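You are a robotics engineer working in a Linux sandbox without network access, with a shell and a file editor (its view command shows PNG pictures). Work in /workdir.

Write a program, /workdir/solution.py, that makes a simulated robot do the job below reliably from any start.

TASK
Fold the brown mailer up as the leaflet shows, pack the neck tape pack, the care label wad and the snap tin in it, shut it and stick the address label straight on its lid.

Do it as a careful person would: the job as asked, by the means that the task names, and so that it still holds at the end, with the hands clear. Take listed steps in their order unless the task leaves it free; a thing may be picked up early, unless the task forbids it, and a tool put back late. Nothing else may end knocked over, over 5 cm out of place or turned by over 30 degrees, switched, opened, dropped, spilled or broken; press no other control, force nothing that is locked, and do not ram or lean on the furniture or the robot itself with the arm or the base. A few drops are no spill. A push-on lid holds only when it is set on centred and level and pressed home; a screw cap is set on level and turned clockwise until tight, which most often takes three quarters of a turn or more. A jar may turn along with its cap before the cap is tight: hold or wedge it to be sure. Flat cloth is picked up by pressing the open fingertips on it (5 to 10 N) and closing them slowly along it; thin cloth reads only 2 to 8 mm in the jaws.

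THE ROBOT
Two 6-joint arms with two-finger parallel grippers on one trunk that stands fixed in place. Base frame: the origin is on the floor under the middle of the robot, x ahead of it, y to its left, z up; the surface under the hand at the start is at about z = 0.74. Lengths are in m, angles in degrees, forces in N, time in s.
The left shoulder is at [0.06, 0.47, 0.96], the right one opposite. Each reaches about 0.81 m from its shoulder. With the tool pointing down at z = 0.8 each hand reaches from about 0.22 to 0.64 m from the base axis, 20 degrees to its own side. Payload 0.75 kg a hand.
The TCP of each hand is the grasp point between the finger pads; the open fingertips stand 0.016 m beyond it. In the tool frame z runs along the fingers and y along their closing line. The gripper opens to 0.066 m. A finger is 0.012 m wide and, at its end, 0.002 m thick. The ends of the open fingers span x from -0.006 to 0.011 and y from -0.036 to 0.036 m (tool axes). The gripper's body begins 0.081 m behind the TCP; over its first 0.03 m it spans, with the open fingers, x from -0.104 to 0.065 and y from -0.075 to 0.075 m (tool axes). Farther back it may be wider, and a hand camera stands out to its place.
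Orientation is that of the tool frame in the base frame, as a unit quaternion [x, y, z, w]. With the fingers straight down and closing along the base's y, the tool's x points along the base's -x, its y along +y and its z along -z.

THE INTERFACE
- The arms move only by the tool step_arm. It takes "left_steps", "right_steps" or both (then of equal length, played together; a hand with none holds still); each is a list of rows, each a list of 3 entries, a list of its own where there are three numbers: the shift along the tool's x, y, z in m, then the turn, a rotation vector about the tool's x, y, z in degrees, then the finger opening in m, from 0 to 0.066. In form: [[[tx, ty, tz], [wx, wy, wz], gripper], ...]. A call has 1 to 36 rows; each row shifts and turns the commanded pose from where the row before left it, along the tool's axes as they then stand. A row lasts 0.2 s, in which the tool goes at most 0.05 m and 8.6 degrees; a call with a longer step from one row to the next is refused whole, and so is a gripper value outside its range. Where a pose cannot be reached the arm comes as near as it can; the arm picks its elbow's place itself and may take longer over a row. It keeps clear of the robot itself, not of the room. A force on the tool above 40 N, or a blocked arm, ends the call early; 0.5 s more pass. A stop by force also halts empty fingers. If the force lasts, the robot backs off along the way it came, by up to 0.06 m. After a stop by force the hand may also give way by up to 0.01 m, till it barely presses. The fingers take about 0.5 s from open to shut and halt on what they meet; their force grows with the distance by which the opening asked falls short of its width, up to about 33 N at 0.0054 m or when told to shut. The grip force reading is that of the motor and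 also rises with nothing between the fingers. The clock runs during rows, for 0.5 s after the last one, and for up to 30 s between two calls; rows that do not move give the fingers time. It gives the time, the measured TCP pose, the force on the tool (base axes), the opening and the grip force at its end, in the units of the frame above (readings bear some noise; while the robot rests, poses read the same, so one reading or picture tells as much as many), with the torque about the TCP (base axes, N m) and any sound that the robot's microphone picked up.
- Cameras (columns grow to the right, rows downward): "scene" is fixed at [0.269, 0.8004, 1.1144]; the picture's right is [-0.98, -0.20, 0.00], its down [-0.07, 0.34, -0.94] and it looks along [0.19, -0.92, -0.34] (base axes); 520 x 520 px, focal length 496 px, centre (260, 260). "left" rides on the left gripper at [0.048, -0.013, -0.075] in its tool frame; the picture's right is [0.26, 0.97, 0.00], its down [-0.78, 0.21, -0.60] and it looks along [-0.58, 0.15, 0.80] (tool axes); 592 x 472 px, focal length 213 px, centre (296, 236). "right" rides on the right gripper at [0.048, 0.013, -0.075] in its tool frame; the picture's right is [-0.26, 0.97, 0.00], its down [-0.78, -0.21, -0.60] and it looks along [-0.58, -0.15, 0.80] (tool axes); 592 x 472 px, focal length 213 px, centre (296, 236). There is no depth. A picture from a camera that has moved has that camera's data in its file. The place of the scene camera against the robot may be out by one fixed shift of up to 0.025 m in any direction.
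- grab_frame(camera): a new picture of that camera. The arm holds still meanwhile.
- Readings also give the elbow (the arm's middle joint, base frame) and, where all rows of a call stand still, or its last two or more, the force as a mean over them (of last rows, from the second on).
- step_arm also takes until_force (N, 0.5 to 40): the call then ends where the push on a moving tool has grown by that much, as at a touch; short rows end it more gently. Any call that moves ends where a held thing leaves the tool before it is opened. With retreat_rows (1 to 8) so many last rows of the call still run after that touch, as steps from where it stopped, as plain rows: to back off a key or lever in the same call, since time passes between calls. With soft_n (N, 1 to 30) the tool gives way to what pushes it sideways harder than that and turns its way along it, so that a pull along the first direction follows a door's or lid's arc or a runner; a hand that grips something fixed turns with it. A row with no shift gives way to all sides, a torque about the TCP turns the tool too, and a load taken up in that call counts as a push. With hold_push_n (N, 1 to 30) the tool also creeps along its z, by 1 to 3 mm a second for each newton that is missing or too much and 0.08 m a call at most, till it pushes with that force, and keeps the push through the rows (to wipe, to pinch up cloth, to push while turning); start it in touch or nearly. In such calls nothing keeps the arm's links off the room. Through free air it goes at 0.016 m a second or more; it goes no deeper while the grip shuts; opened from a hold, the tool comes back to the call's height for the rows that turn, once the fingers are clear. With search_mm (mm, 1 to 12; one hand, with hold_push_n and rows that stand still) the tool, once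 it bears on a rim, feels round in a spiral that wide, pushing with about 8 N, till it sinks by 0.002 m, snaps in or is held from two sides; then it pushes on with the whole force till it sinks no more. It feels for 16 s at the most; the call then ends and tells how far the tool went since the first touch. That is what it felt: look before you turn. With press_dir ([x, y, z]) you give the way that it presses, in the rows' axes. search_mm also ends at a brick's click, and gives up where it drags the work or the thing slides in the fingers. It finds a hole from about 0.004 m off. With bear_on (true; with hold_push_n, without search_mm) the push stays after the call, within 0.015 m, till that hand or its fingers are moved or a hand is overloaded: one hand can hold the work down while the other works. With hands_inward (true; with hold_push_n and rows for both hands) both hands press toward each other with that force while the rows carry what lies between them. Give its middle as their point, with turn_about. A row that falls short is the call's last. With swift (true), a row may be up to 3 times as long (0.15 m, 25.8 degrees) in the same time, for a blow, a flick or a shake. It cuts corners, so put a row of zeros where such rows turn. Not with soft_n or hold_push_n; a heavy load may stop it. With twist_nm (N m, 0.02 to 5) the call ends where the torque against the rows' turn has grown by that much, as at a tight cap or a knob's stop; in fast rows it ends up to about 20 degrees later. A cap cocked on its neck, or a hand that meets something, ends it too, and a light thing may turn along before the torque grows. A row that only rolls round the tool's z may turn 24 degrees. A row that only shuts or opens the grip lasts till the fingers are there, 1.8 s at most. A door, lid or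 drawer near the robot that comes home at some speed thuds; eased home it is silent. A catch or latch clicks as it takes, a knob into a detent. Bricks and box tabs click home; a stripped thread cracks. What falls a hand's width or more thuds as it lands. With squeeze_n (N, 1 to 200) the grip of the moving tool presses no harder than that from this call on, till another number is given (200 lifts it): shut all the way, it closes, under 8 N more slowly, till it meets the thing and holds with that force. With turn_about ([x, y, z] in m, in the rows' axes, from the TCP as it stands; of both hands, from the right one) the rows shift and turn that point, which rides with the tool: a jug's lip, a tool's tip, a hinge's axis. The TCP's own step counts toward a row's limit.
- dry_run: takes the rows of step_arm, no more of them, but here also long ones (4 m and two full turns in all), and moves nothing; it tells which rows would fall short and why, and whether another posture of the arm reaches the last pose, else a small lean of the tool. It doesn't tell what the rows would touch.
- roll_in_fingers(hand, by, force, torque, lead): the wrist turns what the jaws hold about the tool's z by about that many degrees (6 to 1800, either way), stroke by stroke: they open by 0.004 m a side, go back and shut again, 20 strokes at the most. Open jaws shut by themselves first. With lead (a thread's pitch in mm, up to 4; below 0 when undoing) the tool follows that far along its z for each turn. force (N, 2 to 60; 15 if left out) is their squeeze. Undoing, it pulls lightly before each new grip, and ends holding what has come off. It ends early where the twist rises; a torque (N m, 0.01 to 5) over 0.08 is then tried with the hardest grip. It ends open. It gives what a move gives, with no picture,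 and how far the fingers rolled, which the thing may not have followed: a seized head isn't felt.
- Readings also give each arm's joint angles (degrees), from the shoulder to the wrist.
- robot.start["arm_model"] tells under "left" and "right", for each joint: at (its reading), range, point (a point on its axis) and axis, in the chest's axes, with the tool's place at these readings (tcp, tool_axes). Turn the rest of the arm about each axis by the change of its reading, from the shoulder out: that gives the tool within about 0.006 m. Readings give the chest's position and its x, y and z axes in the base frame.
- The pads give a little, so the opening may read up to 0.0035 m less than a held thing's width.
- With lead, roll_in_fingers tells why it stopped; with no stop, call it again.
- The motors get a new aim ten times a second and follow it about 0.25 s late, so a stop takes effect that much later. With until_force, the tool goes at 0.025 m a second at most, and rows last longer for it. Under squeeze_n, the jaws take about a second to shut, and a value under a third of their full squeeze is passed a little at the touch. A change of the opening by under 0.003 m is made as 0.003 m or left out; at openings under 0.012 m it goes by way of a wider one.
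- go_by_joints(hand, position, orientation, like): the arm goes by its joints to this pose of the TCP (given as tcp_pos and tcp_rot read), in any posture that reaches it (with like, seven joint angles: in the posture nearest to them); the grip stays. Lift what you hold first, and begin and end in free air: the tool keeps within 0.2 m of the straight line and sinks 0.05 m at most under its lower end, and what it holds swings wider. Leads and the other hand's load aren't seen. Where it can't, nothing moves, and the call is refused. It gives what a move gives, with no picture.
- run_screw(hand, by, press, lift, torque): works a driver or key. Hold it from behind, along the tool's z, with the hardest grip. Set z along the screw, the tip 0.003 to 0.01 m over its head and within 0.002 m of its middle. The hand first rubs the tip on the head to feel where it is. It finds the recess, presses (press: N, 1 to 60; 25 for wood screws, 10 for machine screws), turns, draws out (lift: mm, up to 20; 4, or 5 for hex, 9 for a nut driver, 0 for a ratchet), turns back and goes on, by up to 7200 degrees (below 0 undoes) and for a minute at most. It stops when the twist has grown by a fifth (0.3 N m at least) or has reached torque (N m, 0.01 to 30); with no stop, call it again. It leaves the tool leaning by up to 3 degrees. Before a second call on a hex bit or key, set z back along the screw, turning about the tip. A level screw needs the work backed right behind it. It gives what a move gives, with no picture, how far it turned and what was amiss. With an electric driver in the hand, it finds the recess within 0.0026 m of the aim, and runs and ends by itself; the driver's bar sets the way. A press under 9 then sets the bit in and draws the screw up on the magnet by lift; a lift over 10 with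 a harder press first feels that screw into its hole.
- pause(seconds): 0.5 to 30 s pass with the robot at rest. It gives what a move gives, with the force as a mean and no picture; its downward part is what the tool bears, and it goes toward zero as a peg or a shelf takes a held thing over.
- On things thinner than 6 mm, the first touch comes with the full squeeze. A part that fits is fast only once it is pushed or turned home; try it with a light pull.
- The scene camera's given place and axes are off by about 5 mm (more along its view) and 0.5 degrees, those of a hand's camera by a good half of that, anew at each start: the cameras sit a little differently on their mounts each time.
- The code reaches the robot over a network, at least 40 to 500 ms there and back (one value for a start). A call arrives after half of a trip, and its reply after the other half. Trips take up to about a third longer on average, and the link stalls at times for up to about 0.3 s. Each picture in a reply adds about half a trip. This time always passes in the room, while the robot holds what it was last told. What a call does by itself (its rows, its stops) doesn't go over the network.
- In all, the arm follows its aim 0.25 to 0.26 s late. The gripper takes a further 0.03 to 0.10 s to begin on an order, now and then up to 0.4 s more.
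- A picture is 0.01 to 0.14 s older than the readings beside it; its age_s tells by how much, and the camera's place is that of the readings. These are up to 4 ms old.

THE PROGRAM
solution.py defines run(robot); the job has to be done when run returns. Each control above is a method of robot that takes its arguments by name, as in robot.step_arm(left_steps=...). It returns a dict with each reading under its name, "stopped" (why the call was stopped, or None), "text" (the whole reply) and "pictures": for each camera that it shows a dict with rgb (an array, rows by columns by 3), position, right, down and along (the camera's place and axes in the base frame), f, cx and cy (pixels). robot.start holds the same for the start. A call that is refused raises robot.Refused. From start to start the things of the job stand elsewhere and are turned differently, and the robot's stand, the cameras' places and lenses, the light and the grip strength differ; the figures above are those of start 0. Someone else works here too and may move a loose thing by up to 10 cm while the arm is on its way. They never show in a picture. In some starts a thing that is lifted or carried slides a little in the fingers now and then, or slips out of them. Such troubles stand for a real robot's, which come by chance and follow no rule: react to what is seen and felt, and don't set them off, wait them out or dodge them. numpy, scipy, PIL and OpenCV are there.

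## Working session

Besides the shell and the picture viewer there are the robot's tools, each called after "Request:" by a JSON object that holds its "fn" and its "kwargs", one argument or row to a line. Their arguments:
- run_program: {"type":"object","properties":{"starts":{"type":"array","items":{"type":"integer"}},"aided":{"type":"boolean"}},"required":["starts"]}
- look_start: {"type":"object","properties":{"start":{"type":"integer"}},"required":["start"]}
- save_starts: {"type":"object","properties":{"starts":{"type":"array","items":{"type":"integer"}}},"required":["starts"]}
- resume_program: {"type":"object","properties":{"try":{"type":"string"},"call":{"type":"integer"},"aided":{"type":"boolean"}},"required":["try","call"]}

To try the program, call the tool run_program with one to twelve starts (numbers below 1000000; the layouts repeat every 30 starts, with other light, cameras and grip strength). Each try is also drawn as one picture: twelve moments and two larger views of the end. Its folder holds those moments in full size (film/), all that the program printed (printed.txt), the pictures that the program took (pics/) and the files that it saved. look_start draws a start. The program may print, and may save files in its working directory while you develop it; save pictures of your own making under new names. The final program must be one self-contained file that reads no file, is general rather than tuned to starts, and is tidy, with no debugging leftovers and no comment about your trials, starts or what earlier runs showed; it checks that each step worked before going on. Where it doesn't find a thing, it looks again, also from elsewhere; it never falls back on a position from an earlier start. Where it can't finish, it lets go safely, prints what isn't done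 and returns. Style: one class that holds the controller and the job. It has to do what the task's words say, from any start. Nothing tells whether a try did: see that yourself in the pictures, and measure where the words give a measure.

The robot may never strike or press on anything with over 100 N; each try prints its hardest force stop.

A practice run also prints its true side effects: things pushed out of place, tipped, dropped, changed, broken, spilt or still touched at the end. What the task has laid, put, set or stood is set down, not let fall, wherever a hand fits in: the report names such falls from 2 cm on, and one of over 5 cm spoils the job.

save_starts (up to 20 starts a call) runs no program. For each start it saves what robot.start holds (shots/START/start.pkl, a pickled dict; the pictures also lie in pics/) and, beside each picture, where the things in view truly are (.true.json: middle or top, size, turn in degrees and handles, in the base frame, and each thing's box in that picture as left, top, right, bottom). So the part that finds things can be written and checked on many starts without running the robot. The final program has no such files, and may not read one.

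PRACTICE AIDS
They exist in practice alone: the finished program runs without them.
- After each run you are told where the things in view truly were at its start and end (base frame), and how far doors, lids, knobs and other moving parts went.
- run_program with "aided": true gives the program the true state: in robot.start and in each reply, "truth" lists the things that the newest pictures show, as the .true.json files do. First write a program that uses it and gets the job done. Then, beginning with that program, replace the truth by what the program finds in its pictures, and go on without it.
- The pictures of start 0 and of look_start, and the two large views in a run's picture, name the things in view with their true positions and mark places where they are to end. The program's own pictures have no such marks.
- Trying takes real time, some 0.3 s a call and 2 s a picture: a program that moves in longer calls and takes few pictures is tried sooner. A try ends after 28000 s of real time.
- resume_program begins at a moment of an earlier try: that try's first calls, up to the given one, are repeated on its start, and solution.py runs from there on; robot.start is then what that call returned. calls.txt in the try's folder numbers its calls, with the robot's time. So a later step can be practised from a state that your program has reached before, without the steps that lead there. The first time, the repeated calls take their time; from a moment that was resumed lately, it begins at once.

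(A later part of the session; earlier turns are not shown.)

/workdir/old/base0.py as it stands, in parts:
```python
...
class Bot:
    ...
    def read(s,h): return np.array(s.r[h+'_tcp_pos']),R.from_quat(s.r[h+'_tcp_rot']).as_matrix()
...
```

Request:
{"fn": "run_program", "kwargs": {
  "starts": [58,37,71,55]
}}

```text
start 58: the program ran to its end; ended at 388 s after 182 calls; force stops 0; side effects: none; picture: runs/117_start58/film.png
truly, at the start (base frame, m): brown mailer middle [0.362, -0.047, 0.741], turned -127.0 degrees; neck tape pack middle [0.362, 0.19, 0.756], turned 159.0 degrees; brown mailer inside top [0.365, -0.049, 0.743], turned -127.0 degrees; care label wad middle [0.405, 0.321, 0.757], turned 166.0 degrees; snap tin middle [0.381, 0.259, 0.757], turned 162.0 degrees; address label middle [0.413, -0.361, 0.816], turned -115.0 degrees; brown mailer right outer wall middle [0.286, -0.147, 0.741], turned to -0.0 degrees (shut 90.0, open 0.0); trim board middle [0.384, 0.255, 0.744], turned 162.0 degrees; brown mailer back wall middle [0.432, -0.1, 0.741], turned to -0.0 degrees (shut 90.0, open 0.0); brown mailer right back ear middle [0.362, -0.191, 0.741], turned to 0.0 degrees (shut 90.0, open 0.0); brown mailer right wall top middle [0.265, -0.174, 0.741], turned to 0.0 degrees (shut 90.0, open 0.0); brown mailer front wall middle [0.292, 0.006, 0.741], turned to 0.0 degrees (shut 90.0, open 0.0); brown mailer right front ear middle [0.224, -0.086, 0.741], turned to -0.0 degrees (shut 90.0, open 0.0); brown mailer right inner wall middle [0.245, -0.202, 0.741], turned to 0.0 degrees (shut 90.0, open 0.0); brown mailer right lid wing middle [0.438, -0.237, 0.741], turned to 0.0 degrees (shut 90.0, open 0.0); brown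 mailer lid middle [0.501, -0.152, 0.741], turned to -0.0 degrees (shut 90.0, open 0.0)
truly, at the end (base frame, m): brown mailer middle [0.313, -0.064, 0.741], turned -93.0 degrees; neck tape pack middle [0.363, 0.19, 0.756], turned 159.0 degrees; brown mailer inside top [0.317, -0.064, 0.743], turned -93.0 degrees; care label wad middle [0.405, 0.321, 0.757], turned 166.0 degrees; snap tin middle [0.381, 0.259, 0.757], turned 162.0 degrees; address label middle [0.413, -0.361, 0.816], turned -115.0 degrees; brown mailer left lid wing middle [0.403, 0.035, 0.854], turned to 13.2 degrees (shut 90.0, open 0.0); brown mailer right lid wing middle [0.395, -0.174, 0.852], turned to 0.1 degrees (shut 90.0, open 0.0); brown mailer left inner wall middle [0.324, 0.13, 0.742], turned to -0.0 degrees (shut 90.0, open 0.0); brown mailer left front ear middle [0.251, 0.051, 0.772], turned to -32.6 degrees (shut 90.0, open 0.0); brown mailer right inner wall middle [0.302, -0.258, 0.742], turned to -0.0 degrees (shut 90.0, open 0.0); brown mailer right front ear middle [0.238, -0.171, 0.772], turned to -32.6 degrees (shut 90.0, open 0.0); brown mailer left wall top middle [0.322, 0.095, 0.742], turned to 0.2 degrees (shut 90.0, open 0.0); brown mailer right wall top middle [0.304, -0.224, 0.742], turned to -0.0 degrees (shut 90.0, open 0.0); brown mailer left outer wall middle [0.32, 0.061, 0.742], turned to 0.3 degrees (shut 90.0, open 0.0); brown mailer right outer wall middle [0.306, -0.189, 0.742], turned to 0.0 degrees (shut 90.0, open 0.0)
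truly, parts that move: brown mailer right outer wall turns from 90 (shut) to 0 (open) degrees: -0 at the start, -0 to 0.8 on the way, 0 at the end; brown mailer back wall turns from 90 (shut) to 0 (open) degrees: -0 at the start, -0 to 163.1 on the way, 87 at the end; brown mailer right back ear turns from 90 (shut) to 0 (open) degrees: 0 at the start, 0 to 0 on the way, 0 at the end; brown mailer right wall top turns from 90 (shut) to 0 (open) degrees: 0 at the start, 0 to 0 on the way, -0 at the end; brown mailer front wall turns from 90 (shut) to 0 (open) degrees: 0 at the start, 0 to 158.5 on the way, 92.4 at the end; brown mailer right front ear turns from 90 (shut) to 0 (open) degrees: -0 at the start, -66.4 to 0.3 on the way, -32.6 at the end; brown mailer right inner wall turns from 90 (shut) to 0 (open) degrees: 0 at the start, 0 to 0 on the way, -0 at the end; brown mailer right lid wing turns from 90 (shut) to 0 (open) degrees: 0 at the start, 0 to 0.1 on the way, 0.1 at the end

start 37: the program ran to its end; ended at 322 s after 145 calls; force stops 0; side effects: none; picture: runs/117_start37/film.png
truly, at the start (base frame, m): brown mailer middle [0.296, -0.088, 0.741], turned -76.0 degrees; neck tape pack middle [0.551, 0.216, 0.756], turned -99.0 degrees; brown mailer inside top [0.3, -0.087, 0.743], turned -76.0 degrees; care label wad middle [0.414, 0.231, 0.757], turned -92.0 degrees; snap tin middle [0.48, 0.22, 0.757], turned -96.0 degrees; address label middle [0.393, -0.32, 0.816], turned -108.0 degrees; brown mailer right outer wall middle [0.327, -0.209, 0.741], turned to -0.0 degrees (shut 90.0, open 0.0); brown mailer left inner wall middle [0.249, 0.1, 0.741], turned to 0.0 degrees (shut 90.0, open 0.0); brown mailer left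 wall top middle [0.257, 0.067, 0.741], turned to 0.0 degrees (shut 90.0, open 0.0); brown mailer right back ear middle [0.408, -0.178, 0.741], turned to 0.0 degrees (shut 90.0, open 0.0); brown mailer right wall top middle [0.335, -0.243, 0.741], turned to 0.0 degrees (shut 90.0, open 0.0); brown mailer back wall middle [0.382, -0.066, 0.741], turned to -0.0 degrees (shut 90.0, open 0.0); brown mailer left back ear middle [0.352, 0.045, 0.741], turned to 0.0 degrees (shut 90.0, open 0.0); brown mailer right front ear middle [0.24, -0.221, 0.741], turned to -0.0 degrees (shut 90.0, open 0.0); brown mailer left outer wall middle [0.266, 0.033, 0.741], turned to -0.0 degrees (shut 90.0, open 0.0); brown mailer front wall middle [0.211, -0.109, 0.741], turned to 0.0 degrees (shut 90.0, open 0.0)
truly, at the end (base frame, m): brown mailer middle [0.324, -0.023, 0.741], turned -93.0 degrees; neck tape pack middle [0.554, 0.218, 0.756], turned -99.0 degrees; brown mailer inside top [0.328, -0.023, 0.743], turned -93.0 degrees; care label wad middle [0.417, 0.231, 0.757], turned -92.0 degrees; snap tin middle [0.483, 0.221, 0.757], turned -96.0 degrees; address label middle [0.393, -0.32, 0.816], turned -108.0 degrees; brown mailer left lid wing middle [0.41, 0.077, 0.855], turned to 12.7 degrees (shut 90.0, open 0.0); brown mailer right lid wing middle [0.403, -0.133, 0.852], turned to 0.1 degrees (shut 90.0, open 0.0); brown mailer left inner wall middle [0.335, 0.171, 0.743], turned to 1.0 degrees (shut 90.0, open 0.0); brown mailer left front ear middle [0.261, 0.091, 0.772], turned to -34.5 degrees (shut 90.0, open 0.0); brown mailer right inner wall middle [0.314, -0.217, 0.742], turned to -0.0 degrees (shut 90.0, open 0.0); brown mailer right front ear middle [0.25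, -0.13, 0.772], turned to -34.5 degrees (shut 90.0, open 0.0); brown mailer left wall top middle [0.333, 0.136, 0.742], turned to 1.0 degrees (shut 90.0, open 0.0); brown mailer right wall top middle [0.316, -0.183, 0.742], turned to -0.0 degrees (shut 90.0, open 0.0); brown mailer left outer wall middle [0.331, 0.102, 0.742], turned to 0.4 degrees (shut 90.0, open 0.0); brown mailer right outer wall middle [0.318, -0.148, 0.742], turned to 0.0 degrees (shut 90.0, open 0.0)
truly, parts that move: brown mailer right outer wall turns from 90 (shut) to 0 (open) degrees: -0 at the start, -0 to 0.4 on the way, 0 at the end; brown mailer left inner wall turns from 90 (shut) to 0 (open) degrees: 0 at the start, 0 to 1.3 on the way, 1 at the end; brown mailer left wall top turns from 90 (shut) to 0 (open) degrees: 0 at the start, 0 to 1.4 on the way, 1 at the end; brown mailer right back ear turns from 90 (shut) to 0 (open) degrees: 0 at the start, 0 to 0 on the way, 0 at the end; brown mailer right wall top turns from 90 (shut) to 0 (open) degrees: 0 at the start, 0 to 0 on the way, -0 at the end; brown mailer back wall turns from 90 (shut) to 0 (open) degrees: -0 at the start, -0 to 163.3 on the way, 89.8 at the end; brown mailer left back ear turns from 90 (shut) to 0 (open) degrees: 0 at the start, -78.8 to 0.6 on the way, -43.2 at the end; brown mailer right front ear turns from 90 (shut) to 0 (open) degrees: -0 at the start, -69.1 to 0.8 on the way, -34.5 at the end

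start 71: the program ran to its end; ended at 360 s after 156 calls; force stops 0; side effects: none; picture: runs/117_start71/film.png
truly, at the start (base frame, m): brown mailer middle [0.353, 0.158, 0.741], turned -60.0 degrees; neck tape pack middle [0.31, 0.507, 0.756], turned 52.0 degrees; brown mailer inside top [0.356, 0.16, 0.743], turned -60.0 degrees; care label wad middle [0.423, 0.427, 0.757], turned 59.0 degrees; snap tin middle [0.371, 0.469, 0.757], turned 55.0 degrees; address label middle [0.352, -0.208, 0.816], turned -97.0 degrees; brown mailer right front ear middle [0.336, 0.015, 0.741], turned to -0.0 degrees (shut 90.0, open 0.0); brown mailer front wall middle [0.277, 0.114, 0.741], turned to 0.0 degrees (shut 90.0, open 0.0); brown mailer right outer wall middle [0.416, 0.05, 0.741], turned to -0.0 degrees (shut 90.0, open 0.0); brown mailer right wall top middle [0.433, 0.02, 0.741], turned to 0.0 degrees (shut 90.0, open 0.0); brown mailer right inner wall middle [0.451, -0.009, 0.741], turned to 0.0 degrees (shut 90.0, open 0.0); trim board middle [0.366, 0.467, 0.744], turned 55.0 degrees; brown mailer left front ear middle [0.22, 0.213, 0.741], turned to -0.0 degrees (shut 90.0, open 0.0); brown mailer right back ear middle [0.485, 0.103, 0.741], turned to 0.0 degrees (shut 90.0, open 0.0); brown mailer back wall middle [0.429, 0.203, 0.741], turned to -0.0 degrees (shut 90.0, open 0.0); label feeder middle [0.412, -0.216, 0.777], turned -97.0 degrees
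truly, at the end (base frame, m): brown mailer middle [0.324, 0.094, 0.741], turned -93.0 degrees; neck tape pack middle [0.31, 0.507, 0.756], turned 52.0 degrees; brown mailer inside top [0.328, 0.094, 0.743], turned -93.0 degrees; care label wad middle [0.423, 0.427, 0.757], turned 59.0 degrees; snap tin middle [0.371, 0.469, 0.757], turned 55.0 degrees; address label middle [0.352, -0.208, 0.816], turned -97.0 degrees; brown mailer left lid wing middle [0.413, 0.194, 0.854], turned to 13.6 degrees (shut 90.0, open 0.0); brown mailer right lid wing middle [0.406, -0.016, 0.851], turned to 0.1 degrees (shut 90.0, open 0.0); brown mailer left front ear middle [0.261, 0.209, 0.772], turned to -34.3 degrees (shut 90.0, open 0.0); brown mailer left inner wall middle [0.335, 0.288, 0.742], turned to -0.0 degrees (shut 90.0, open 0.0); brown mailer right inner wall middle [0.312, -0.099, 0.742], turned to -0.0 degrees (shut 90.0, open 0.0); brown mailer right front ear middle [0.248, -0.012, 0.772], turned to -34.3 degrees (shut 90.0, open 0.0); brown mailer left wall top middle [0.333, 0.254, 0.742], turned to 0.3 degrees (shut 90.0, open 0.0); brown mailer right wall top middle [0.314, -0.065, 0.742], turned to 0.2 degrees (shut 90.0, open 0.0); brown mailer left outer wall middle [0.331, 0.219, 0.742], turned to 0.4 degrees (shut 90.0, open 0.0); brown mailer right outer wall middle [0.317, -0.03, 0.742], turned to 0.0 degrees (shut 90.0, open 0.0)
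truly, parts that move: brown mailer right front ear turns from 90 (shut) to 0 (open) degrees: -0 at the start, -68.9 to 0.3 on the way, -34.3 at the end; brown mailer front wall turns from 90 (shut) to 0 (open) degrees: 0 at the start, 0 to 159.2 on the way, 93.1 at the end; brown mailer right outer wall turns from 90 (shut) to 0 (open) degrees: -0 at the start, -0 to 0.4 on the way, 0 at the end; brown mailer right wall top turns from 90 (shut) to 0 (open) degrees: 0 at the start, 0 to 0.2 on the way, 0.2 at the end; brown mailer right inner wall turns from 90 (shut) to 0 (open) degrees: 0 at the start, 0 to 0 on the way, -0 at the end; brown mailer left front ear turns from 90 (shut) to 0 (open) degrees: -0 at the start, -34.3 to 0.1 on the way, -34.3 at the end; brown mailer right back ear turns from 90 (shut) to 0 (open) degrees: 0 at the start, 0 to 0 on the way, 0 at the end; brown mailer back wall turns from 90 (shut) to 0 (open) degrees: -0 at the start, -0 to 163.1 on the way, 88.3 at the end

start 55: the program ran to its end; ended at 325 s after 161 calls; force stops 0; side effects: none; picture: runs/117_start55/film.png
truly, at the start (base frame, m): brown mailer middle [0.326, 0.075, 0.741], turned -85.0 degrees; neck tape pack middle [0.445, 0.45, 0.756], turned 20.0 degrees; brown mailer inside top [0.33, 0.075, 0.743], turned -85.0 degrees; care label wad middle [0.499, 0.323, 0.757], turned 27.0 degrees; snap tin middle [0.476, 0.386, 0.757], turned 23.0 degrees; address label middle [0.365, -0.194, 0.816], turned -119.0 degrees; brown mailer right front ear middle [0.251, -0.048, 0.741], turned to -0.0 degrees (shut 90.0, open 0.0); brown mailer right outer wall middle [0.338, -0.049, 0.741], turned to -0.0 degrees (shut 90.0, open 0.0);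 brown mailer front wall middle [0.239, 0.067, 0.741], turned to 0.0 degrees (shut 90.0, open 0.0); brown mailer right wall top middle [0.342, -0.084, 0.741], turned to 0.0 degrees (shut 90.0, open 0.0); brown mailer right inner wall middle [0.345, -0.118, 0.741], turned to 0.0 degrees (shut 90.0, open 0.0); brown mailer right back ear middle [0.424, -0.031, 0.741], turned to 0.0 degrees (shut 90.0, open 0.0); brown mailer back wall middle [0.414, 0.083, 0.741], turned to -0.0 degrees (shut 90.0, open 0.0); brown mailer left front ear middle [0.229, 0.181, 0.741], turned to -0.0 degrees (shut 90.0, open 0.0); brown mailer left outer wall middle [0.314, 0.199, 0.741], turned to -0.0 degrees (shut 90.0, open 0.0); brown mailer right lid wing middle [0.51, -0.013, 0.741], turned to 0.0 degrees (shut 90.0, open 0.0)
truly, at the end (base frame, m): brown mailer middle [0.334, 0.098, 0.742], turned -91.0 degrees; neck tape pack middle [0.445, 0.45, 0.756], turned 20.0 degrees; brown mailer inside top [0.338, 0.098, 0.743], turned -91.0 degrees; care label wad middle [0.499, 0.323, 0.757], turned 27.0 degrees; snap tin middle [0.476, 0.386, 0.757], turned 23.0 degrees; address label middle [0.365, -0.194, 0.816], turned -119.0 degrees; brown mailer left lid wing middle [0.417, 0.202, 0.855], turned to 13.2 degrees (shut 90.0, open 0.0); brown mailer right lid wing middle [0.419, -0.008, 0.852], turned to 0.1 degrees (shut 90.0, open 0.0); brown mailer left front ear middle [0.269, 0.212, 0.772], turned to -25.7 degrees (shut 90.0, open 0.0); brown mailer left inner wall middle [0.337, 0.293, 0.742], turned to -0.0 degrees (shut 90.0, open 0.0); brown mailer right front ear middle [0.266, -0.013, 0.772], turned to -25.7 degrees (shut 90.0, open 0.0); brown mailer left wall top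 middle [0.336, 0.258, 0.742], turned to 0.3 degrees (shut 90.0, open 0.0); brown mailer right inner wall middle [0.332, -0.096, 0.742], turned to -0.0 degrees (shut 90.0, open 0.0); brown mailer right wall top middle [0.332, -0.061, 0.742], turned to 0.2 degrees (shut 90.0, open 0.0); brown mailer left outer wall middle [0.336, 0.223, 0.742], turned to 0.3 degrees (shut 90.0, open 0.0); brown mailer right outer wall middle [0.333, -0.027, 0.742], turned to -0.0 degrees (shut 90.0, open 0.0)
truly, parts that move: brown mailer right front ear turns from 90 (shut) to 0 (open) degrees: -0 at the start, -54.9 to -0 on the way, -25.7 at the end; brown mailer right outer wall turns from 90 (shut) to 0 (open) degrees: -0 at the start, -0 to 0.8 on the way, -0 at the end; brown mailer front wall turns from 90 (shut) to 0 (open) degrees: 0 at the start, 0 to 155.3 on the way, 90.8 at the end; brown mailer right wall top turns from 90 (shut) to 0 (open) degrees: 0 at the start, 0 to 0.2 on the way, 0.2 at the end; brown mailer right inner wall turns from 90 (shut) to 0 (open) degrees: 0 at the start, 0 to 0 on the way, -0 at the end; brown mailer right back ear turns from 90 (shut) to 0 (open) degrees: 0 at the start, -1 to 0.1 on the way, -1 at the end; brown mailer back wall turns from 90 (shut) to 0 (open) degrees: -0 at the start, -0 to 163.1 on the way, 89.1 at the end; brown mailer left front ear turns from 90 (shut) to 0 (open) degrees: -0 at the start, -25.7 to 0.3 on the way, -25.7 at the end
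```

```bash
cd /workdir && diff src_bak_115/b2_room.py src/b2_room.py; ./final.sh; grep -E "shift|STAGE|SETBACK" runs/117_start*/out.txt | cut -c1-150
```

```text
57,59c57
<         heights = np.where(spots[..., 0] < PLINTH[0], PLINTH[1], 0.0)
<         heights[(spots[..., 0] > LEAFLET[0]) & (abs(spots[..., 1]) < LEAFLET[1])] = np.inf
<         heights[(spots[..., 0] > SUNDRIES[0]) & (spots[..., 1] < SUNDRIES[1])] = SUNDRIES[2]
---
>         loose = np.where((spots[..., 0] > SUNDRIES[0]) & (spots[..., 1] < SUNDRIES[1]), SUNDRIES[2], 0.0)
62,64c60,66
<             heights[inside] = np.maximum(heights[inside], TABLE + size[2] / 1000 + MAP_CELL / 2)
<         free = z > heights[..., None]
<         self.distances = (distance_transform_edt(free) - distance_transform_edt(~free)) * MAP_CELL
---
>             loose[inside] = np.maximum(loose[inside], TABLE + size[2] / 1000 + MAP_CELL / 2)
>         fixed = np.where(spots[..., 0] < PLINTH[0], PLINTH[1], 0.0)
>         fixed[(spots[..., 0] > LEAFLET[0]) & (abs(spots[..., 1]) < LEAFLET[1])] = np.inf
>         self.distances = {}
>         for things, heights in (("loose", loose), ("all", np.maximum(loose, fixed))):
>             free = z > heights[..., None]
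>             self.distances[things] = (distance_transform_edt(free) - distance_transform_edt(~free)) * MAP_CELL
66c68
<     def clearance(self, points):
---
>     def clearance(self, points, things="all"):
68c70,71
<         return map_coordinates(self.distances, np.moveaxis((points - MAP_CORNER) / MAP_CELL, -1, 0), order=1, mode="nearest")
---
>         cells = np.moveaxis((points - MAP_CORNER) / MAP_CELL, -1, 0)
>         return map_coordinates(self.distances[things], cells, order=1, mode="nearest")
118c121,123
<             return np.exp(-self.clearance(spread_out(card, way(bow))).min(1) / 0.005).mean() + np.linalg.norm(bow) / 400
---
>             points = spread_out(card, way(bow))
>             room = np.array([self.clearance(points).min(1), self.clearance(points, "loose").min(1) - 0.008])
>             return np.exp(-room / 0.005).sum(0).mean() + np.linalg.norm(bow) / 400
120c125,126
<         return way(min(map(np.array, product((0, -10, 10, -20, 20), repeat=3)), key=cost))
---
>         sizes = (0, -10, 10, -20, 20)
>         return way(min(map(np.array, product(sizes, sizes + (-35, 35, -50, 50), sizes)), key=cost))
unused: ['__init__']
undefined: set()
2029 lines, longest 135 >130: 5
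runs/117_start37/out.txt:    shift [301.3 -89.1  14.1] [320. -20.   0.] bow [10. 50. -5.]
runs/117_start37/out.txt:    STAGE 'raise_walls') [319.6 -15.8   0.7] ('left ease', 7)
runs/117_start55/out.txt:    shift [322.   73.5   5.8] [310. 100.   0.] bow [ 0. 35. -5.]
runs/117_start55/out.txt:    shift [308.7  99.5   2.3] [320. 100.   0.] bow [10. 10.  0.]
runs/117_start55/out.txt:    STAGE 'raise_walls') [319.  100.9  -0.2] ('right ease', 5)
runs/117_start58/out.txt:    shift [366.7 -42.2 -36.8] [310. -60.   0.] bow [-10. -35.   0.]
runs/117_start58/out.txt:    shift [316.1 -64.1 -13.8] [310. -60.   0.] bow [ 10. -35.   5.]
runs/117_start58/out.txt:    STAGE 'raise_walls') [309.2 -61.7  -1.2] ('left ease', 0)
runs/117_start71/out.txt:    shift [352.8 159.   30.6] [310. 100.   0.] bow [-10.  35.  -5.]
runs/117_start71/out.txt:    shift [309.5 105.7   5.9] [320. 100.   0.] bow [ 0.  0. -5.]
runs/117_start71/out.txt:    STAGE 'raise_walls') [316.2  97.7  -1.1] ('right ease', 7)
```

```bash
cd /workdir && grep -v '#D$' src/b1_arm.py
```

```text
class MailerJob:
    def __init__(self, robot):
        self.robot = robot
        self.reading = robot.start
        self.shoulder = {h: np.array(robot.start["arm_model"][h]["point"][1]) + robot.start["chest position"]
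                         for h in HANDS}
        self.errors = {h: np.zeros(len(ARM_SPREAD)) for h in HANDS}
        self.mount, self.command, self.aim, self.planned = {}, {}, {}, {}
        self.slack = {h: np.zeros(6) for h in HANDS}
        self.trim = {h: np.zeros((2, 6)) for h in HANDS}
        for h in HANDS:
            p, turn = self.read_pose(h)
            picture = robot.start["pictures"][h]
            self.mount[h] = (turn.T @ (picture["position"] - p), turn.T @ self.given_axes(picture))
            self.take_over(h, OPEN)
        self.box = np.zeros(3)
        self.angles = dict.fromkeys(PANELS, 0.0)
        self.places, self.white, self.way_back = {}, {}, {}
        self.clicks, self.adrift = 0, set()
        self.rehearsal = None
        self.prepare_model()
        self.map_room()

    # ---------------------------------------------------------------- kinematics

    def chain(self, hand, q):
        """Joint axes, points on them, and the TCP's place and axes for these joint angles."""
        s, shoulder = -SIDE[hand], self.shoulder[hand]
        waist = rz(s * q[0])
        upper = waist @ ry(q[1])
        fore = upper @ ry(q[2])
        elbow = shoulder + upper @ UPPER_ARM
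        wrist = elbow + fore[:, 2] * FOREARM
        pitch = fore @ rz(s * q[3]) @ ry(q[4])
        turn = pitch @ rz(s * q[5])
        axes = np.array([s * UP, upper[:, 1], upper[:, 1], s * fore[:, 2], pitch[:, 1], s * turn[:, 2]])
        return axes, np.array([shoulder, shoulder, elbow, wrist, wrist, wrist]), wrist + turn[:, 2] * HAND, turn

    def solve(self, hand, p, turn, near=None):
        """Joint angles that put the TCP at one pose or many; out of reach the elbow comes out straight."""
        x, y, z = np.moveaxis(p - turn[..., 2] * HAND - self.shoulder[hand], -1, 0)
        upper, offset = np.linalg.norm(UPPER_ARM), np.arctan2(UPPER_ARM[0], UPPER_ARM[2])
        bend = np.arccos(np.clip((x * x + y * y + z * z - upper ** 2 - FOREARM ** 2) / (2 * upper * FOREARM), -1, 1))
        lean = np.arctan2(np.hypot(x, y), z) - np.arctan2(FOREARM * np.sin(bend), upper + FOREARM * np.cos(bend))
        waist = np.arctan2(y, x)
        m = Rotation.from_euler("ZY", np.stack([waist, lean + bend], -1)).inv().as_matrix() @ turn
        wrist = [np.arctan2(m[..., 1, 2], m[..., 0, 2]), np.arccos(np.clip(m[..., 2, 2], -1, 1)),
                 np.arctan2(m[..., 2, 1], -m[..., 2, 0])]
        s = -SIDE[hand]
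        q = np.degrees(np.stack([waist, lean - offset, bend + offset, *wrist], -1)) * (s, 1, 1, s, 1, s)
        if near is None:
            return q
        return min(q, wrap(q * (1, 1, 1, 1, -1, 1) + (0, 0, 0, 180, 0, 180)), key=lambda q: abs(wrap(q - near)).sum())

    def ease(self, hand, tips, turns):
        """How many degrees the arm keeps from its joint stops, a straight elbow and a straight wrist at these poses."""
        q = self.solve(hand, tips - TIP * turns[..., 2], turns)
        q -= self.joint_errors(hand, np.median(q.reshape(-1, 6), 0), self.errors[hand])
        return np.minimum(q - EASY[:, 0], EASY[:, 1] - q).min(-1)

    def load(self, hand, q):
        """The torque that the arm's own weight puts on each joint."""
        axes, points, _, turn = self.chain(hand, q)
        masses = ((1, 0.8, 0.25 * points[1] + 0.75 * points[2]), (2, 0.75, (points[2] + points[3]) / 2),
                  (4, 0.75, points[3] + 0.085 * turn[:, 2]))
        torque = np.zeros(6)
        for last, mass, middle in masses:
            arm = middle - points
            torque[:last + 1] += (9.8 * mass * (arm[:, 0] * axes[:, 1] - arm[:, 1] * axes[:, 0]))[:last + 1]
        return torque

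    def joint_errors(self, hand, q, errors):
        torque = self.load(hand, q)
        shift = errors[:6].copy()
        shift[1:5] += errors[6:10] * torque[1:5]
        shift[3:5] += errors[10:12] * np.tanh(torque[3:5] / 0.05)
        return shift

    def true_pose(self, hand, q, errors=None):
        """Where the TCP truly is at these joint readings."""
        errors = self.errors[hand] if errors is None else errors
        p, turn = self.chain(hand, q + self.joint_errors(hand, q, errors))[2:]
        tilt = rot([*errors[21:23], 0])
        return self.shoulder[hand] + errors[18:21] + tilt @ (p - self.shoulder[hand]), tilt @ turn

    def joints_for(self, hand, tip, turn, near=None):
        """The joint readings at which the fingertips truly stand there, or None. Just out of reach the tool leans."""
        errors = self.errors[hand]
        back = rot([*errors[21:23], 0]).T
        tip, turn = back @ (tip - self.shoulder[hand] - errors[18:21]), back @ turn
        for lean in range(15):
            leant = rot(lean * unit(np.cross(turn[:, 2], tip))) @ turn
            q = self.solve(hand, self.shoulder[hand] + tip - TIP * leant[:, 2], leant, near)
            q = q - self.joint_errors(hand, q, errors)
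            if np.all((q > RANGES[:, 0]) & (q < RANGES[:, 1])):
                return q
        return None

    def read_pose(self, hand):
        turn = Rotation.from_quat(self.reading[f"{hand}_tcp_rot"]).as_matrix()
        return np.array(self.reading[f"{hand}_tcp_pos"]), turn

    def joints(self, hand):
        coarse = np.delete(self.reading[f"{hand}_joint angles"], 2)
        fine = self.solve(hand, *self.read_pose(hand), coarse)
        return coarse if abs(fine - coarse).max() > 1 else (fine + coarse) / 2

    def tip(self, hand):
        """The true place of the fingertips and the tool's axes."""
        if self.rehearsal is not None:
            return self.aim[hand][:2]
        p, turn = self.true_pose(hand, self.joints(hand))
        return p + TIP * turn[:, 2], turn

    # ---------------------------------------------------------------- motion

    def send(self, rows, **options):
        if self.rehearsal is None:
            self.reading = self.robot.step_arm(**{f"{hand}_steps": steps for hand, steps in rows.items()}, **options)
            self.clicks += self.reading["text"].count("click")

    def take_over(self, hand, gap):
        """Carries on from the measured pose, which is what the robot commands after a stop."""
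        self.command[hand] = self.read_pose(hand)
        self.aim[hand] = Aim(*self.tip(hand), gap)
        self.planned[hand] = self.joints(hand)

    def pin_command(self, hand, p, turn, like):
        """Goes by the joints to a commanded pose in free air. After a stop, this is the only way to know it again."""
        self.reading = self.robot.go_by_joints(hand=hand, position=p.tolist(), like=np.insert(like, 2, 0).tolist(),
                                               orientation=Rotation.from_matrix(turn).as_quat().tolist())
        if self.reading["stopped"]:
            return self.after_stop([hand])
        self.take_over(hand, self.aim[hand].gap)
        self.command[hand], self.adrift = (p, turn), self.adrift - {hand}

    def jump(self, hand, tip, turn, near=None):
        q = self.joints_for(hand, tip, turn, near)
        self.check(q is not None, f"the {hand} hand cannot reach {np.round(tip, 3)}")
        self.pin_command(hand, *self.chain(hand, q)[2:], q)

    def lead(self, hand, q, slack):
        """How far the command has to lead each joint against its friction and sag."""
        torque = self.load(hand, q)
        friction = np.array([0.19, 0.5 + 0.08 * abs(torque[1]), 0.45, 0.18, 0.27, 0.17])
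        sag = np.array([0, 0.2, 0.17, 0, 0.1, 0]) + np.array([0, 0.17, 0, 0.8, 0.55, 0]) * torque
        share = (slack + 1) / 2
        return slack * friction - sag + (1 - share) * self.trim[hand][0] + share * self.trim[hand][1]

    def give(self, hand, q, aim):
        """How far the command has to lie beyond each joint for the fingertips to push as the aim asks."""
        axes, points = self.chain(hand, q)[:2]
        return np.cross(axes, aim.p - points) @ np.asarray(aim.push) / STIFFNESS

    def rows_to(self, hand, aims, gently=False):
        """Rows of step_arm that take the hand through these aims, one row each. Gently, the lead changes sides slowly."""
        poses, q, slack, most = [], self.planned[hand], self.slack[hand], 0.25 if gently else 2
        wanted = q + self.give(hand, q, self.aim[hand])
        for aim in aims:
            before, q = q, self.joints_for(hand, aim.p, aim.turn, q)
            if q is None or abs(q - before).max() > 75:
                raise Setback(f"the {hand} hand cannot reach {np.round(aim.p, 3)}")
            before, wanted = wanted, q + self.give(hand, q, aim)
            slack = np.clip(slack + np.clip((wanted - before) / 0.08, -most, most), -1, 1)
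            poses.append((*self.chain(hand, wanted + self.lead(hand, q, slack))[2:], aim.gap))
        rows, (p, turn) = [], self.command[hand]
        for goal, axes, gap in poses:
            shift, spin = turn.T @ (goal - p), rotvec(turn.T @ axes)
            scale = max(1.0, np.linalg.norm(shift) / 0.049, np.linalg.norm(spin) / 8.5)
            rows.append([(shift / scale).tolist(), (spin / scale).tolist(), float(gap)])
            p, turn = p + turn @ shift / scale, turn @ rot(spin / scale)
        return rows, (p, turn), q, slack

    def move(self, paths, speed=0.12, spin=35.0, wait=0, free=True, gently=False, **options):
        """Takes the hands through their aims together, in straight lines. Returns False after a stop.

        Springy card between the fingers can look like a lost load, so the hands go on after such a stop."""
        paths = {h: [path] if isinstance(path, Aim) else list(path) for h, path in paths.items()}
        steps, last = {h: [] for h in paths}, {h: self.aim[h] for h in paths}
        for i in range(max(map(len, paths.values()))):
            goals = {h: path[min(i, len(path) - 1)] for h, path in paths.items()}
            turns = {h: rotvec(last[h].turn.T @ goals[h].turn) for h in paths}
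            count = max(max(np.linalg.norm(goals[h].p - last[h].p) / speed, np.linalg.norm(turns[h]) / spin,
                            np.linalg.norm(np.subtract(goals[h].push, last[h].push)) / (5 if gently else 25)) for h in paths)
            count = max(1, int(np.ceil(count / ROW_TIME - 1e-6)))
            for h, goal in goals.items():
                a, gap = last[h], last[h].gap if goal.gap is None else goal.gap
                steps[h] += [Aim(a.p + (goal.p - a.p) * t, a.turn @ rot(turns[h] * t), gap,
                                 np.add(a.push, np.subtract(goal.push, a.push) * t))
                             for t in np.arange(1, count + 1) / count]
                last[h] = steps[h][-1]
        if self.rehearsal is not None:
            self.rehearsal += [(h, aim) for h in paths for aim in steps[h][::-3]]
            self.aim.update(last)
            return True
        for h in paths:
            steps[h] += [last[h]] * wait
            self.rows_to(h, steps[h])
        first = 0
        while first < max(map(len, steps.values())):
            plans = {h: self.rows_to(h, steps[h][first:first + 36], gently) for h in paths}
            self.send({h: plan[0] for h, plan in plans.items()}, **options)
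            for h, (rows, self.command[h], self.planned[h], self.slack[h]) in plans.items():
                self.aim[h] = steps[h][first + len(rows) - 1]
            if not self.reading["stopped"]:
                first += 36
                continue
            row = re.search(r"row (\d+).*left the tool", self.reading["stopped"])
            self.after_stop(paths)
            if not row:
                return False
            first = min(first + int(row[1]), max(map(len, steps.values())) - 1)
        if free:
            for h in paths:
                self.learn_friction(h, 0.4)
        return True

    def after_stop(self, moving):
        """A stop makes both hands' commands their measured poses. A hand that was not moving takes up its aim again."""
        aims, self.adrift = dict(self.aim), set(HANDS)
        for h in HANDS:
            self.take_over(h, aims[h].gap)
        for h in set(HANDS) - set(moving):
            with suppress(Setback):
                rows, self.command[h], self.planned[h], self.slack[h] = self.rows_to(h, [aims[h]] * 2)
                self.send({h: rows})
                self.aim[h] = aims[h]

    def learn_friction(self, hand, gain):
        miss = self.planned[hand] - self.joints(hand)
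        for row, way in enumerate((-1, 1)):
            driven = self.slack[hand] * way > 0.99
            self.trim[hand][row] = np.clip(self.trim[hand][row] + gain * miss * driven, -1.0, 1.0)

    def settle(self, *hands, within=0.0012, tries=3):
        """Nudges the joints until the fingertips stand at their aims."""
        for _ in range(tries):
            off = [h for h in hands if np.linalg.norm(self.tip(h)[0] - self.aim[h].p) > within]
            if not off:
                return
            for h in off:
                self.learn_friction(h, 0.5)
                self.planned[h] = self.joints(h)
            self.move({h: self.aim[h] for h in off}, wait=1)

    def relax(self, hand):
        """Takes the lead against friction out of the command, so that the joints do not creep."""
        if self.rehearsal is None:
            self.slack[hand] = np.zeros(6)
            rows, self.command[hand] = self.rows_to(hand, [self.aim[hand]])[:2]
            self.send({hand: rows})

    def grip(self, hand, gap, wait=2, **options):
        """Works the fingers alone and returns the opening that they reach (both in millimetres)."""
        gap = gap / 1000
        self.aim[hand] = self.aim[hand]._replace(gap=gap)
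        self.send({hand: [[[0, 0, 0], [0, 0, 0], gap]] * wait}, **options)
        if self.reading["stopped"] and self.rehearsal is None:
            self.after_stop([hand])
        return 1000 * self.reading[f"{hand}_finger_gap"]
```

```bash
cd /workdir && cp final.py solution.py && python3 -c "import ast;ast.parse(open('solution.py').read())" && grep -n -E "#D|open\(|truth|self\.(say|snap|seen)|pickle|print\(" solution.py; awk 'length>130{print FILENAME": "FNR": "length}' solution.py
```

```text
2023:                print(f"Stopped: {trouble}. Not done: {', '.join(name for name, _ in steps[index:])}.")
2025:        print("The mailer is folded, packed, shut and labelled.")
solution.py: 524: 133
solution.py: 580: 131
solution.py: 1286: 133
solution.py: 1359: 135
solution.py: 2005: 132
```

```bash
cd /workdir && grep -v '#D$' src/f_lid.py; grep -v '#D$' src/g_pack.py
```

```text
    # ---------------------------------------------------------------- lid flaps and shutting

    def bend_flap(self, hand, flap, spot, skews, camera, angle):
        """Pinches a flap of the lid and turns it inward; it springs back to a good half of the angle."""
        name = flap if flap == "tuck" else f"{hand} {flap}"

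        def hold(fold, gap=0.0):
            skew = np.interp(fold, (0, 110), skews)
            turn = pointing((-sin(skew), -cos(skew), 0), camera * np.array([-cos(skew), sin(skew), 0]))
            panel = name.replace("right", "left")
            return self.riding(pose((*spot, 1.5), turn, gap), panel, {**self.angles, panel: fold})

        start = hold(self.angles[name], 40)
        self.reach(hand, drawn_back(start, 0.05))
        self.play(hand, start, speed=0.08)
        self.pinch(hand, flap)
        self.play(hand, *map(hold, np.linspace(self.angles[name], angle, 7)), speed=0.06, free=False, wait=10)
        self.angles[name] = 0.56 * angle
        self.play(hand, *map(hold, np.linspace(angle, self.angles[name], 4)), speed=0.06, free=False)
        self.grip(hand, 24)
        self.move({hand: drawn_back(self.aim[hand], 0.05)})

    def crimp_wing(self, hand, angle):
        """Pushes a wing over and squeezes it against the lid, with one finger behind the lid."""
        def squeeze(fold, radius=40.0, play=0.0):
            v, w = 81.6 + radius * cos(fold) + 1.5 * sin(fold), 1.5 + radius * sin(fold) - 1.5 * cos(fold)
            turn = pointing((-sin(20), -cos(20), 0), np.array([-1.0, 0, 0]))
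            return self.riding(pose((186, v + 2, w), turn, w + play, finger=np.sign(turn[2, 1])), "lid", self.angles)

        start = squeeze(self.angles[f"{hand} wing"] - 22, play=22)
        self.reach(hand, drawn_back(start, 0.03))
        self.play(hand, start, *[squeeze(fold, play=12) for fold in np.linspace(self.angles[f"{hand} wing"], 118, 5)],
                  speed=0.05, free=False)
        self.play(hand, *map(squeeze, np.linspace(122, angle, 6)), speed=0.02, free=False, wait=2)
        self.wait(10)
        self.play(hand, *[squeeze(fold, play=8) for fold in (150, 135, 120, 100, 80)], speed=0.05, free=False)
        self.move({hand: drawn_back(self.aim[hand], 0.04)})
        self.angles[f"{hand} wing"] = 0.595 * angle

    def fold_lid_flaps(self, hand):
        """Folds in the wing on this side, and with the left hand the tuck flap too."""
        wing = f"{hand} wing"
        self.stand_by(hand)
        self.hold_wall(OTHER[hand])
        self.glance([hand], {"lid": (-45, -10), wing: (self.angles[wing] - 20, self.angles[wing] + 20)})
        if hand == "left" and self.angles["tuck"] < 45:
            self.bend_flap(hand, "tuck", (271, 58), (25, 20), -1, 115)
            self.stand_by(hand)
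            self.glance([hand], {"lid": (-45, -10), "tuck": (40, 90), wing: (0, 30)})
        if self.angles[wing] < 45:
            self.bend_flap(hand, "wing", (186, 122), (55, 25), 1, 105)
        self.crimp_wing(hand, 160)
        self.leave_wall(OTHER[hand])
        self.observe({"lid": (-45, -10), "tuck": (40, 90), wing: (60, 120)})
        self.check(self.angles[wing] > 85, f"the {wing} did not stay folded")

    def pin_wall(self, hand):
        """Presses on top of a side wall from outside, clear of the wing that is to slide in beside it."""
        for across in (88, 86.5, 85.5):
            aim = pose((12, across, 66.5), facing(-90, 38, -90), 0)
            self.reach(hand, drawn_back(aim, 0.05))
            self.play(hand, shifted(aim, UP * 0.006), speed=0.06)
            self.settle(hand)
            self.play(hand, aim, pushing(aim, 0, 0, -15), speed=0.02, free=False, wait=1)
            self.relax(hand)
            _, v, w = 1000 * self.to_box(self.tip(hand)[0])
            if abs(v) < 91.5 and w > 63:
                return
            self.let_up(hand, back=0.03)
        raise Setback("the side wall could not be held down")

    def reopen_lid(self, hand):
        """Swings a lid that hangs forward back by its tuck flap, so that it has spring again for the nip."""
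        def hold(lid, gap=0.0):
            turn = pointing((sin(6), -cos(6), 0), np.array([1.0, 0, 0]))
            return self.riding(pose((271, 58, 1.5), turn, gap), "tuck", {**self.angles, "lid": lid})

        start = hold(self.angles["lid"], 40)
        self.reach(hand, drawn_back(start, 0.05))
        self.play(hand, start, speed=0.08)
        self.pinch(hand, "tuck")
        self.play(hand, *map(hold, np.linspace(self.angles["lid"], -40, 10)), speed=0.06, free=False, wait=15)
        self.play(hand, *map(hold, (-30, -20, -10)), speed=0.06, free=False)
        self.grip(hand, 30)
        self.move({hand: drawn_back(self.aim[hand], 0.05)})
        self.angles["lid"] = -10
        self.stand_by(hand)
        self.glance([hand], {"lid": (-40, 30), "tuck": (30, 90)})

    def shut_lid(self, hand):
        """Draws the lid forward, then nips lid and tuck flap so that the flap dips in behind the front wall.

        A lid that is nearly shut is only pressed. Returns whether it went all the way down."""
        def on(panel, u, lid, tuck=0.0):
            return 1000 * self.riding(pose((u, 34, 0), DOWN), panel, {"back": 90, "lid": lid, "tuck": tuck}).p

        def finger(spot, far, lean, gap):
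            turn = ry(-lean) @ facing(-90, 4)
            return pose(spot, turn, gap, finger=far * np.sign(turn[0, 1]))

        def draw(lid):
            return finger(on("lid", 211, lid) + (np.interp(lid, (0, 45), (10, 2)), 0, 0), -1, 0, 20)

        def nip(lid, tuck, force=0.0):
            chord = on("lid", 187, lid) - on("tuck", 266, lid, tuck)
            lean = max(-10, np.degrees(np.arctan2(chord[2], chord[0])))
            aim = finger(on("tuck", 266, lid, tuck), -1, lean, min(66, np.linalg.norm(chord)))
            return pushing(aim, *aim.turn[:, 2] * force)

        def shut(lid, lean=0):
            return pushing(finger(on("lid", 187, lid), 1, lean, 62), 0, 0, -3)

        if self.angles["lid"] > 68:
            self.reach(hand, drawn_back(shut(self.angles["lid"]), 0.04))
        else:
            behind, tuck = draw(self.angles["lid"] - 8), self.angles["tuck"]
            rest = 24 if self.angles["lid"] < -15 else 14  # a lid that has been forward before springs back farther
            self.reach(hand, drawn_back(behind, 0.085))
            self.play(hand, behind, speed=0.08)
            self.play(hand, *map(draw, np.linspace(self.angles["lid"], 52, 9)), speed=0.06, free=False, wait=10)
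            self.play(hand, draw(38), draw(rest), shifted(draw(rest), UP * 0.04), shifted(nip(rest, tuck), UP * 0.02), speed=0.08)
            for stage in ([nip(rest, tuck), nip(rest + 11, tuck + 8, 1), nip(44, 80, 2)],
                          [nip(47, 95, 3), nip(50, 108, 4), nip(52, 119, 5)],
                          [nip(58, 119, 5), nip(65, 115, 5)], [shut(68, 15), shut(80, 8)]):
                self.play(hand, *stage, speed=0.04, free=False, wait=2)
        self.play(hand, shut(90), pushing(shut(90), 0, 0, -10), speed=0.04, free=False, wait=2)
        return self.to_box(self.tip(hand)[0])[2] < LID_TOP + 0.004

    # ---------------------------------------------------------------- packing

    @staticmethod
    def item_grip(lean, gap=0.0):
        """The fingers astride an item, in the item's frame: the origin under its middle, x along it."""
        return pose((2, 0, 6.5), facing(0, lean), gap)

    def item_aim(self, name):
        """The lean and aim at which the left hand takes an item most easily, across its width."""
        place, (length, width, _) = self.places[name], THINGS[name].size
        foot = (*place[:2], TABLE + self.ground(name, place))
        headings = np.arange(0, 360, 30) if length == width else place[2] + np.array([0, 180])
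        grips = [(lean, moved(self.item_grip(lean, min(66, width + 22)), rz(heading), foot))
                 for lean in (17, 6, 28) for heading in headings]
        return max(grips, key=lambda grip: min(self.comfort("left", grip[1], drawn_back(grip[1], 0.07)), 30)
                   - 1.2 * abs(grip[0] - 17))

    def holds(self, name):
        return self.rehearsal is not None or 1000 * self.reading["left_finger_gap"] > THINGS[name].size[1] / 2

    def pick(self, name):
        """Takes an item, following it if it is moved meanwhile. Returns the lean of the grip, or None."""
        lean, aim = self.item_aim(name)
        if self.rehearsal is not None:
            self.elsewhere += [aim, drawn_back(aim, 0.07)]
            return lean
        self.travel("left", drawn_back(aim, 0.07)._replace(gap=OPEN))
        for height, most in ((0.03, 0.02), (0.0, 0.006)):
            self.settle("left", within=0.002)
            gone = self.spot("left", name)
            if gone > most:
                self.move({"left": shifted(self.aim["left"], UP * 0.04)})
                if gone == np.inf:
                    self.locate("left", name)
                return None
            place, heading = self.places[name], np.degrees(np.arctan2(*aim.turn[1::-1, 2]))
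            heading += 0 if name == "snap tin" else wrap(place[2] - heading, 180)
            aim = moved(self.item_grip(lean, 1000 * aim.gap), rz(heading), (*place[:2], TABLE + self.ground(name, place)))
            self.move({"left": drawn_back(aim, height)}, speed=0.05)
        gap = self.grip("left", 0, wait=6, squeeze_n=14)
        if not self.holds(name):
            self.grip("left", 66, squeeze_n=200)
        self.way_back["left"] = [shifted(self.aim["left"], UP * 0.09), self.aim["left"]]
        self.move({"left": shifted(self.aim["left"], UP * 0.07)}, speed=0.06)
        return lean if self.aim["left"].gap == 0 and self.holds(name) else None

    def stow(self, name, lean):
        """Sets the item down in the box, tilted so that the hand clears lid and side wall. Returns False if it slips out."""
        (berth, tilt), (length, width, _) = BERTHS[name], THINGS[name].size
        turn, corner = rx(tilt) @ ry(min(0, lean - 17)), np.array([-length, -np.sign(tilt) * width, 0]) / 2000
        ahead = np.interp(lean, (17, 28), (0.005, 0.012))
        down = moved(self.item_grip(lean), turn, corner - turn @ corner + (ahead, berth / 1000, CARD))
        over = shifted(down, down.turn[:, 2] * 0.085 / down.turn[2, 2] * (0.4, 1, 1))
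        self.reach("left", pose((-20, 160, 100), facing(-10, 20)), speed=0.15)
        for aim, speed in ((over, 0.1), (drawn_back(down, 0.03), 0.05), (drawn_back(down, 0.012), 0.04)):
            if not self.holds(name):
                return False
            self.play("left", aim, speed=speed)
        self.settle("left")
        self.play("left", pushing(down, 0, 0, -2), speed=0.02, free=False, wait=1)
        self.grip("left", width + 8, squeeze_n=200)
        self.play("left", drawn_back(down, 0.02)._replace(gap=None), speed=0.03)
        self.play("left", over._replace(gap=None), speed=0.08)
        return True

    def packed(self, name):
        """Looks where the box is now, and whether the item lies in it."""
        if self.rehearsal is not None:
            return True
        self.reach("left", pose((-25, 25, 130), facing(0, 22), 66))
        self.glance(HANDS)
        place = self.find([self.look("left")], name, self.box, 0.09)
        return place is not None and self.ground(name, place) == CARD

    def pack_item(self, name):
        for _ in range(7):
            lean = self.pick(name)
            stowed = lean is not None and self.stow(name, lean)
            self.way_back.clear()
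            if lean is None:
                continue
            if self.packed(name):
                return
            if self.seek("left", name):
                return self.check(stowed, f"the {name} was dropped and not found again")
        raise Setback(f"the {name} could not be put in the box")

    def pack(self):
        self.stand_by("right")
        for name in [name for name in BERTHS if name in self.places]:
            self.pack_item(name)
            self.places = {other: place for other, place in self.places.items() if other != name}
        self.observe()
```

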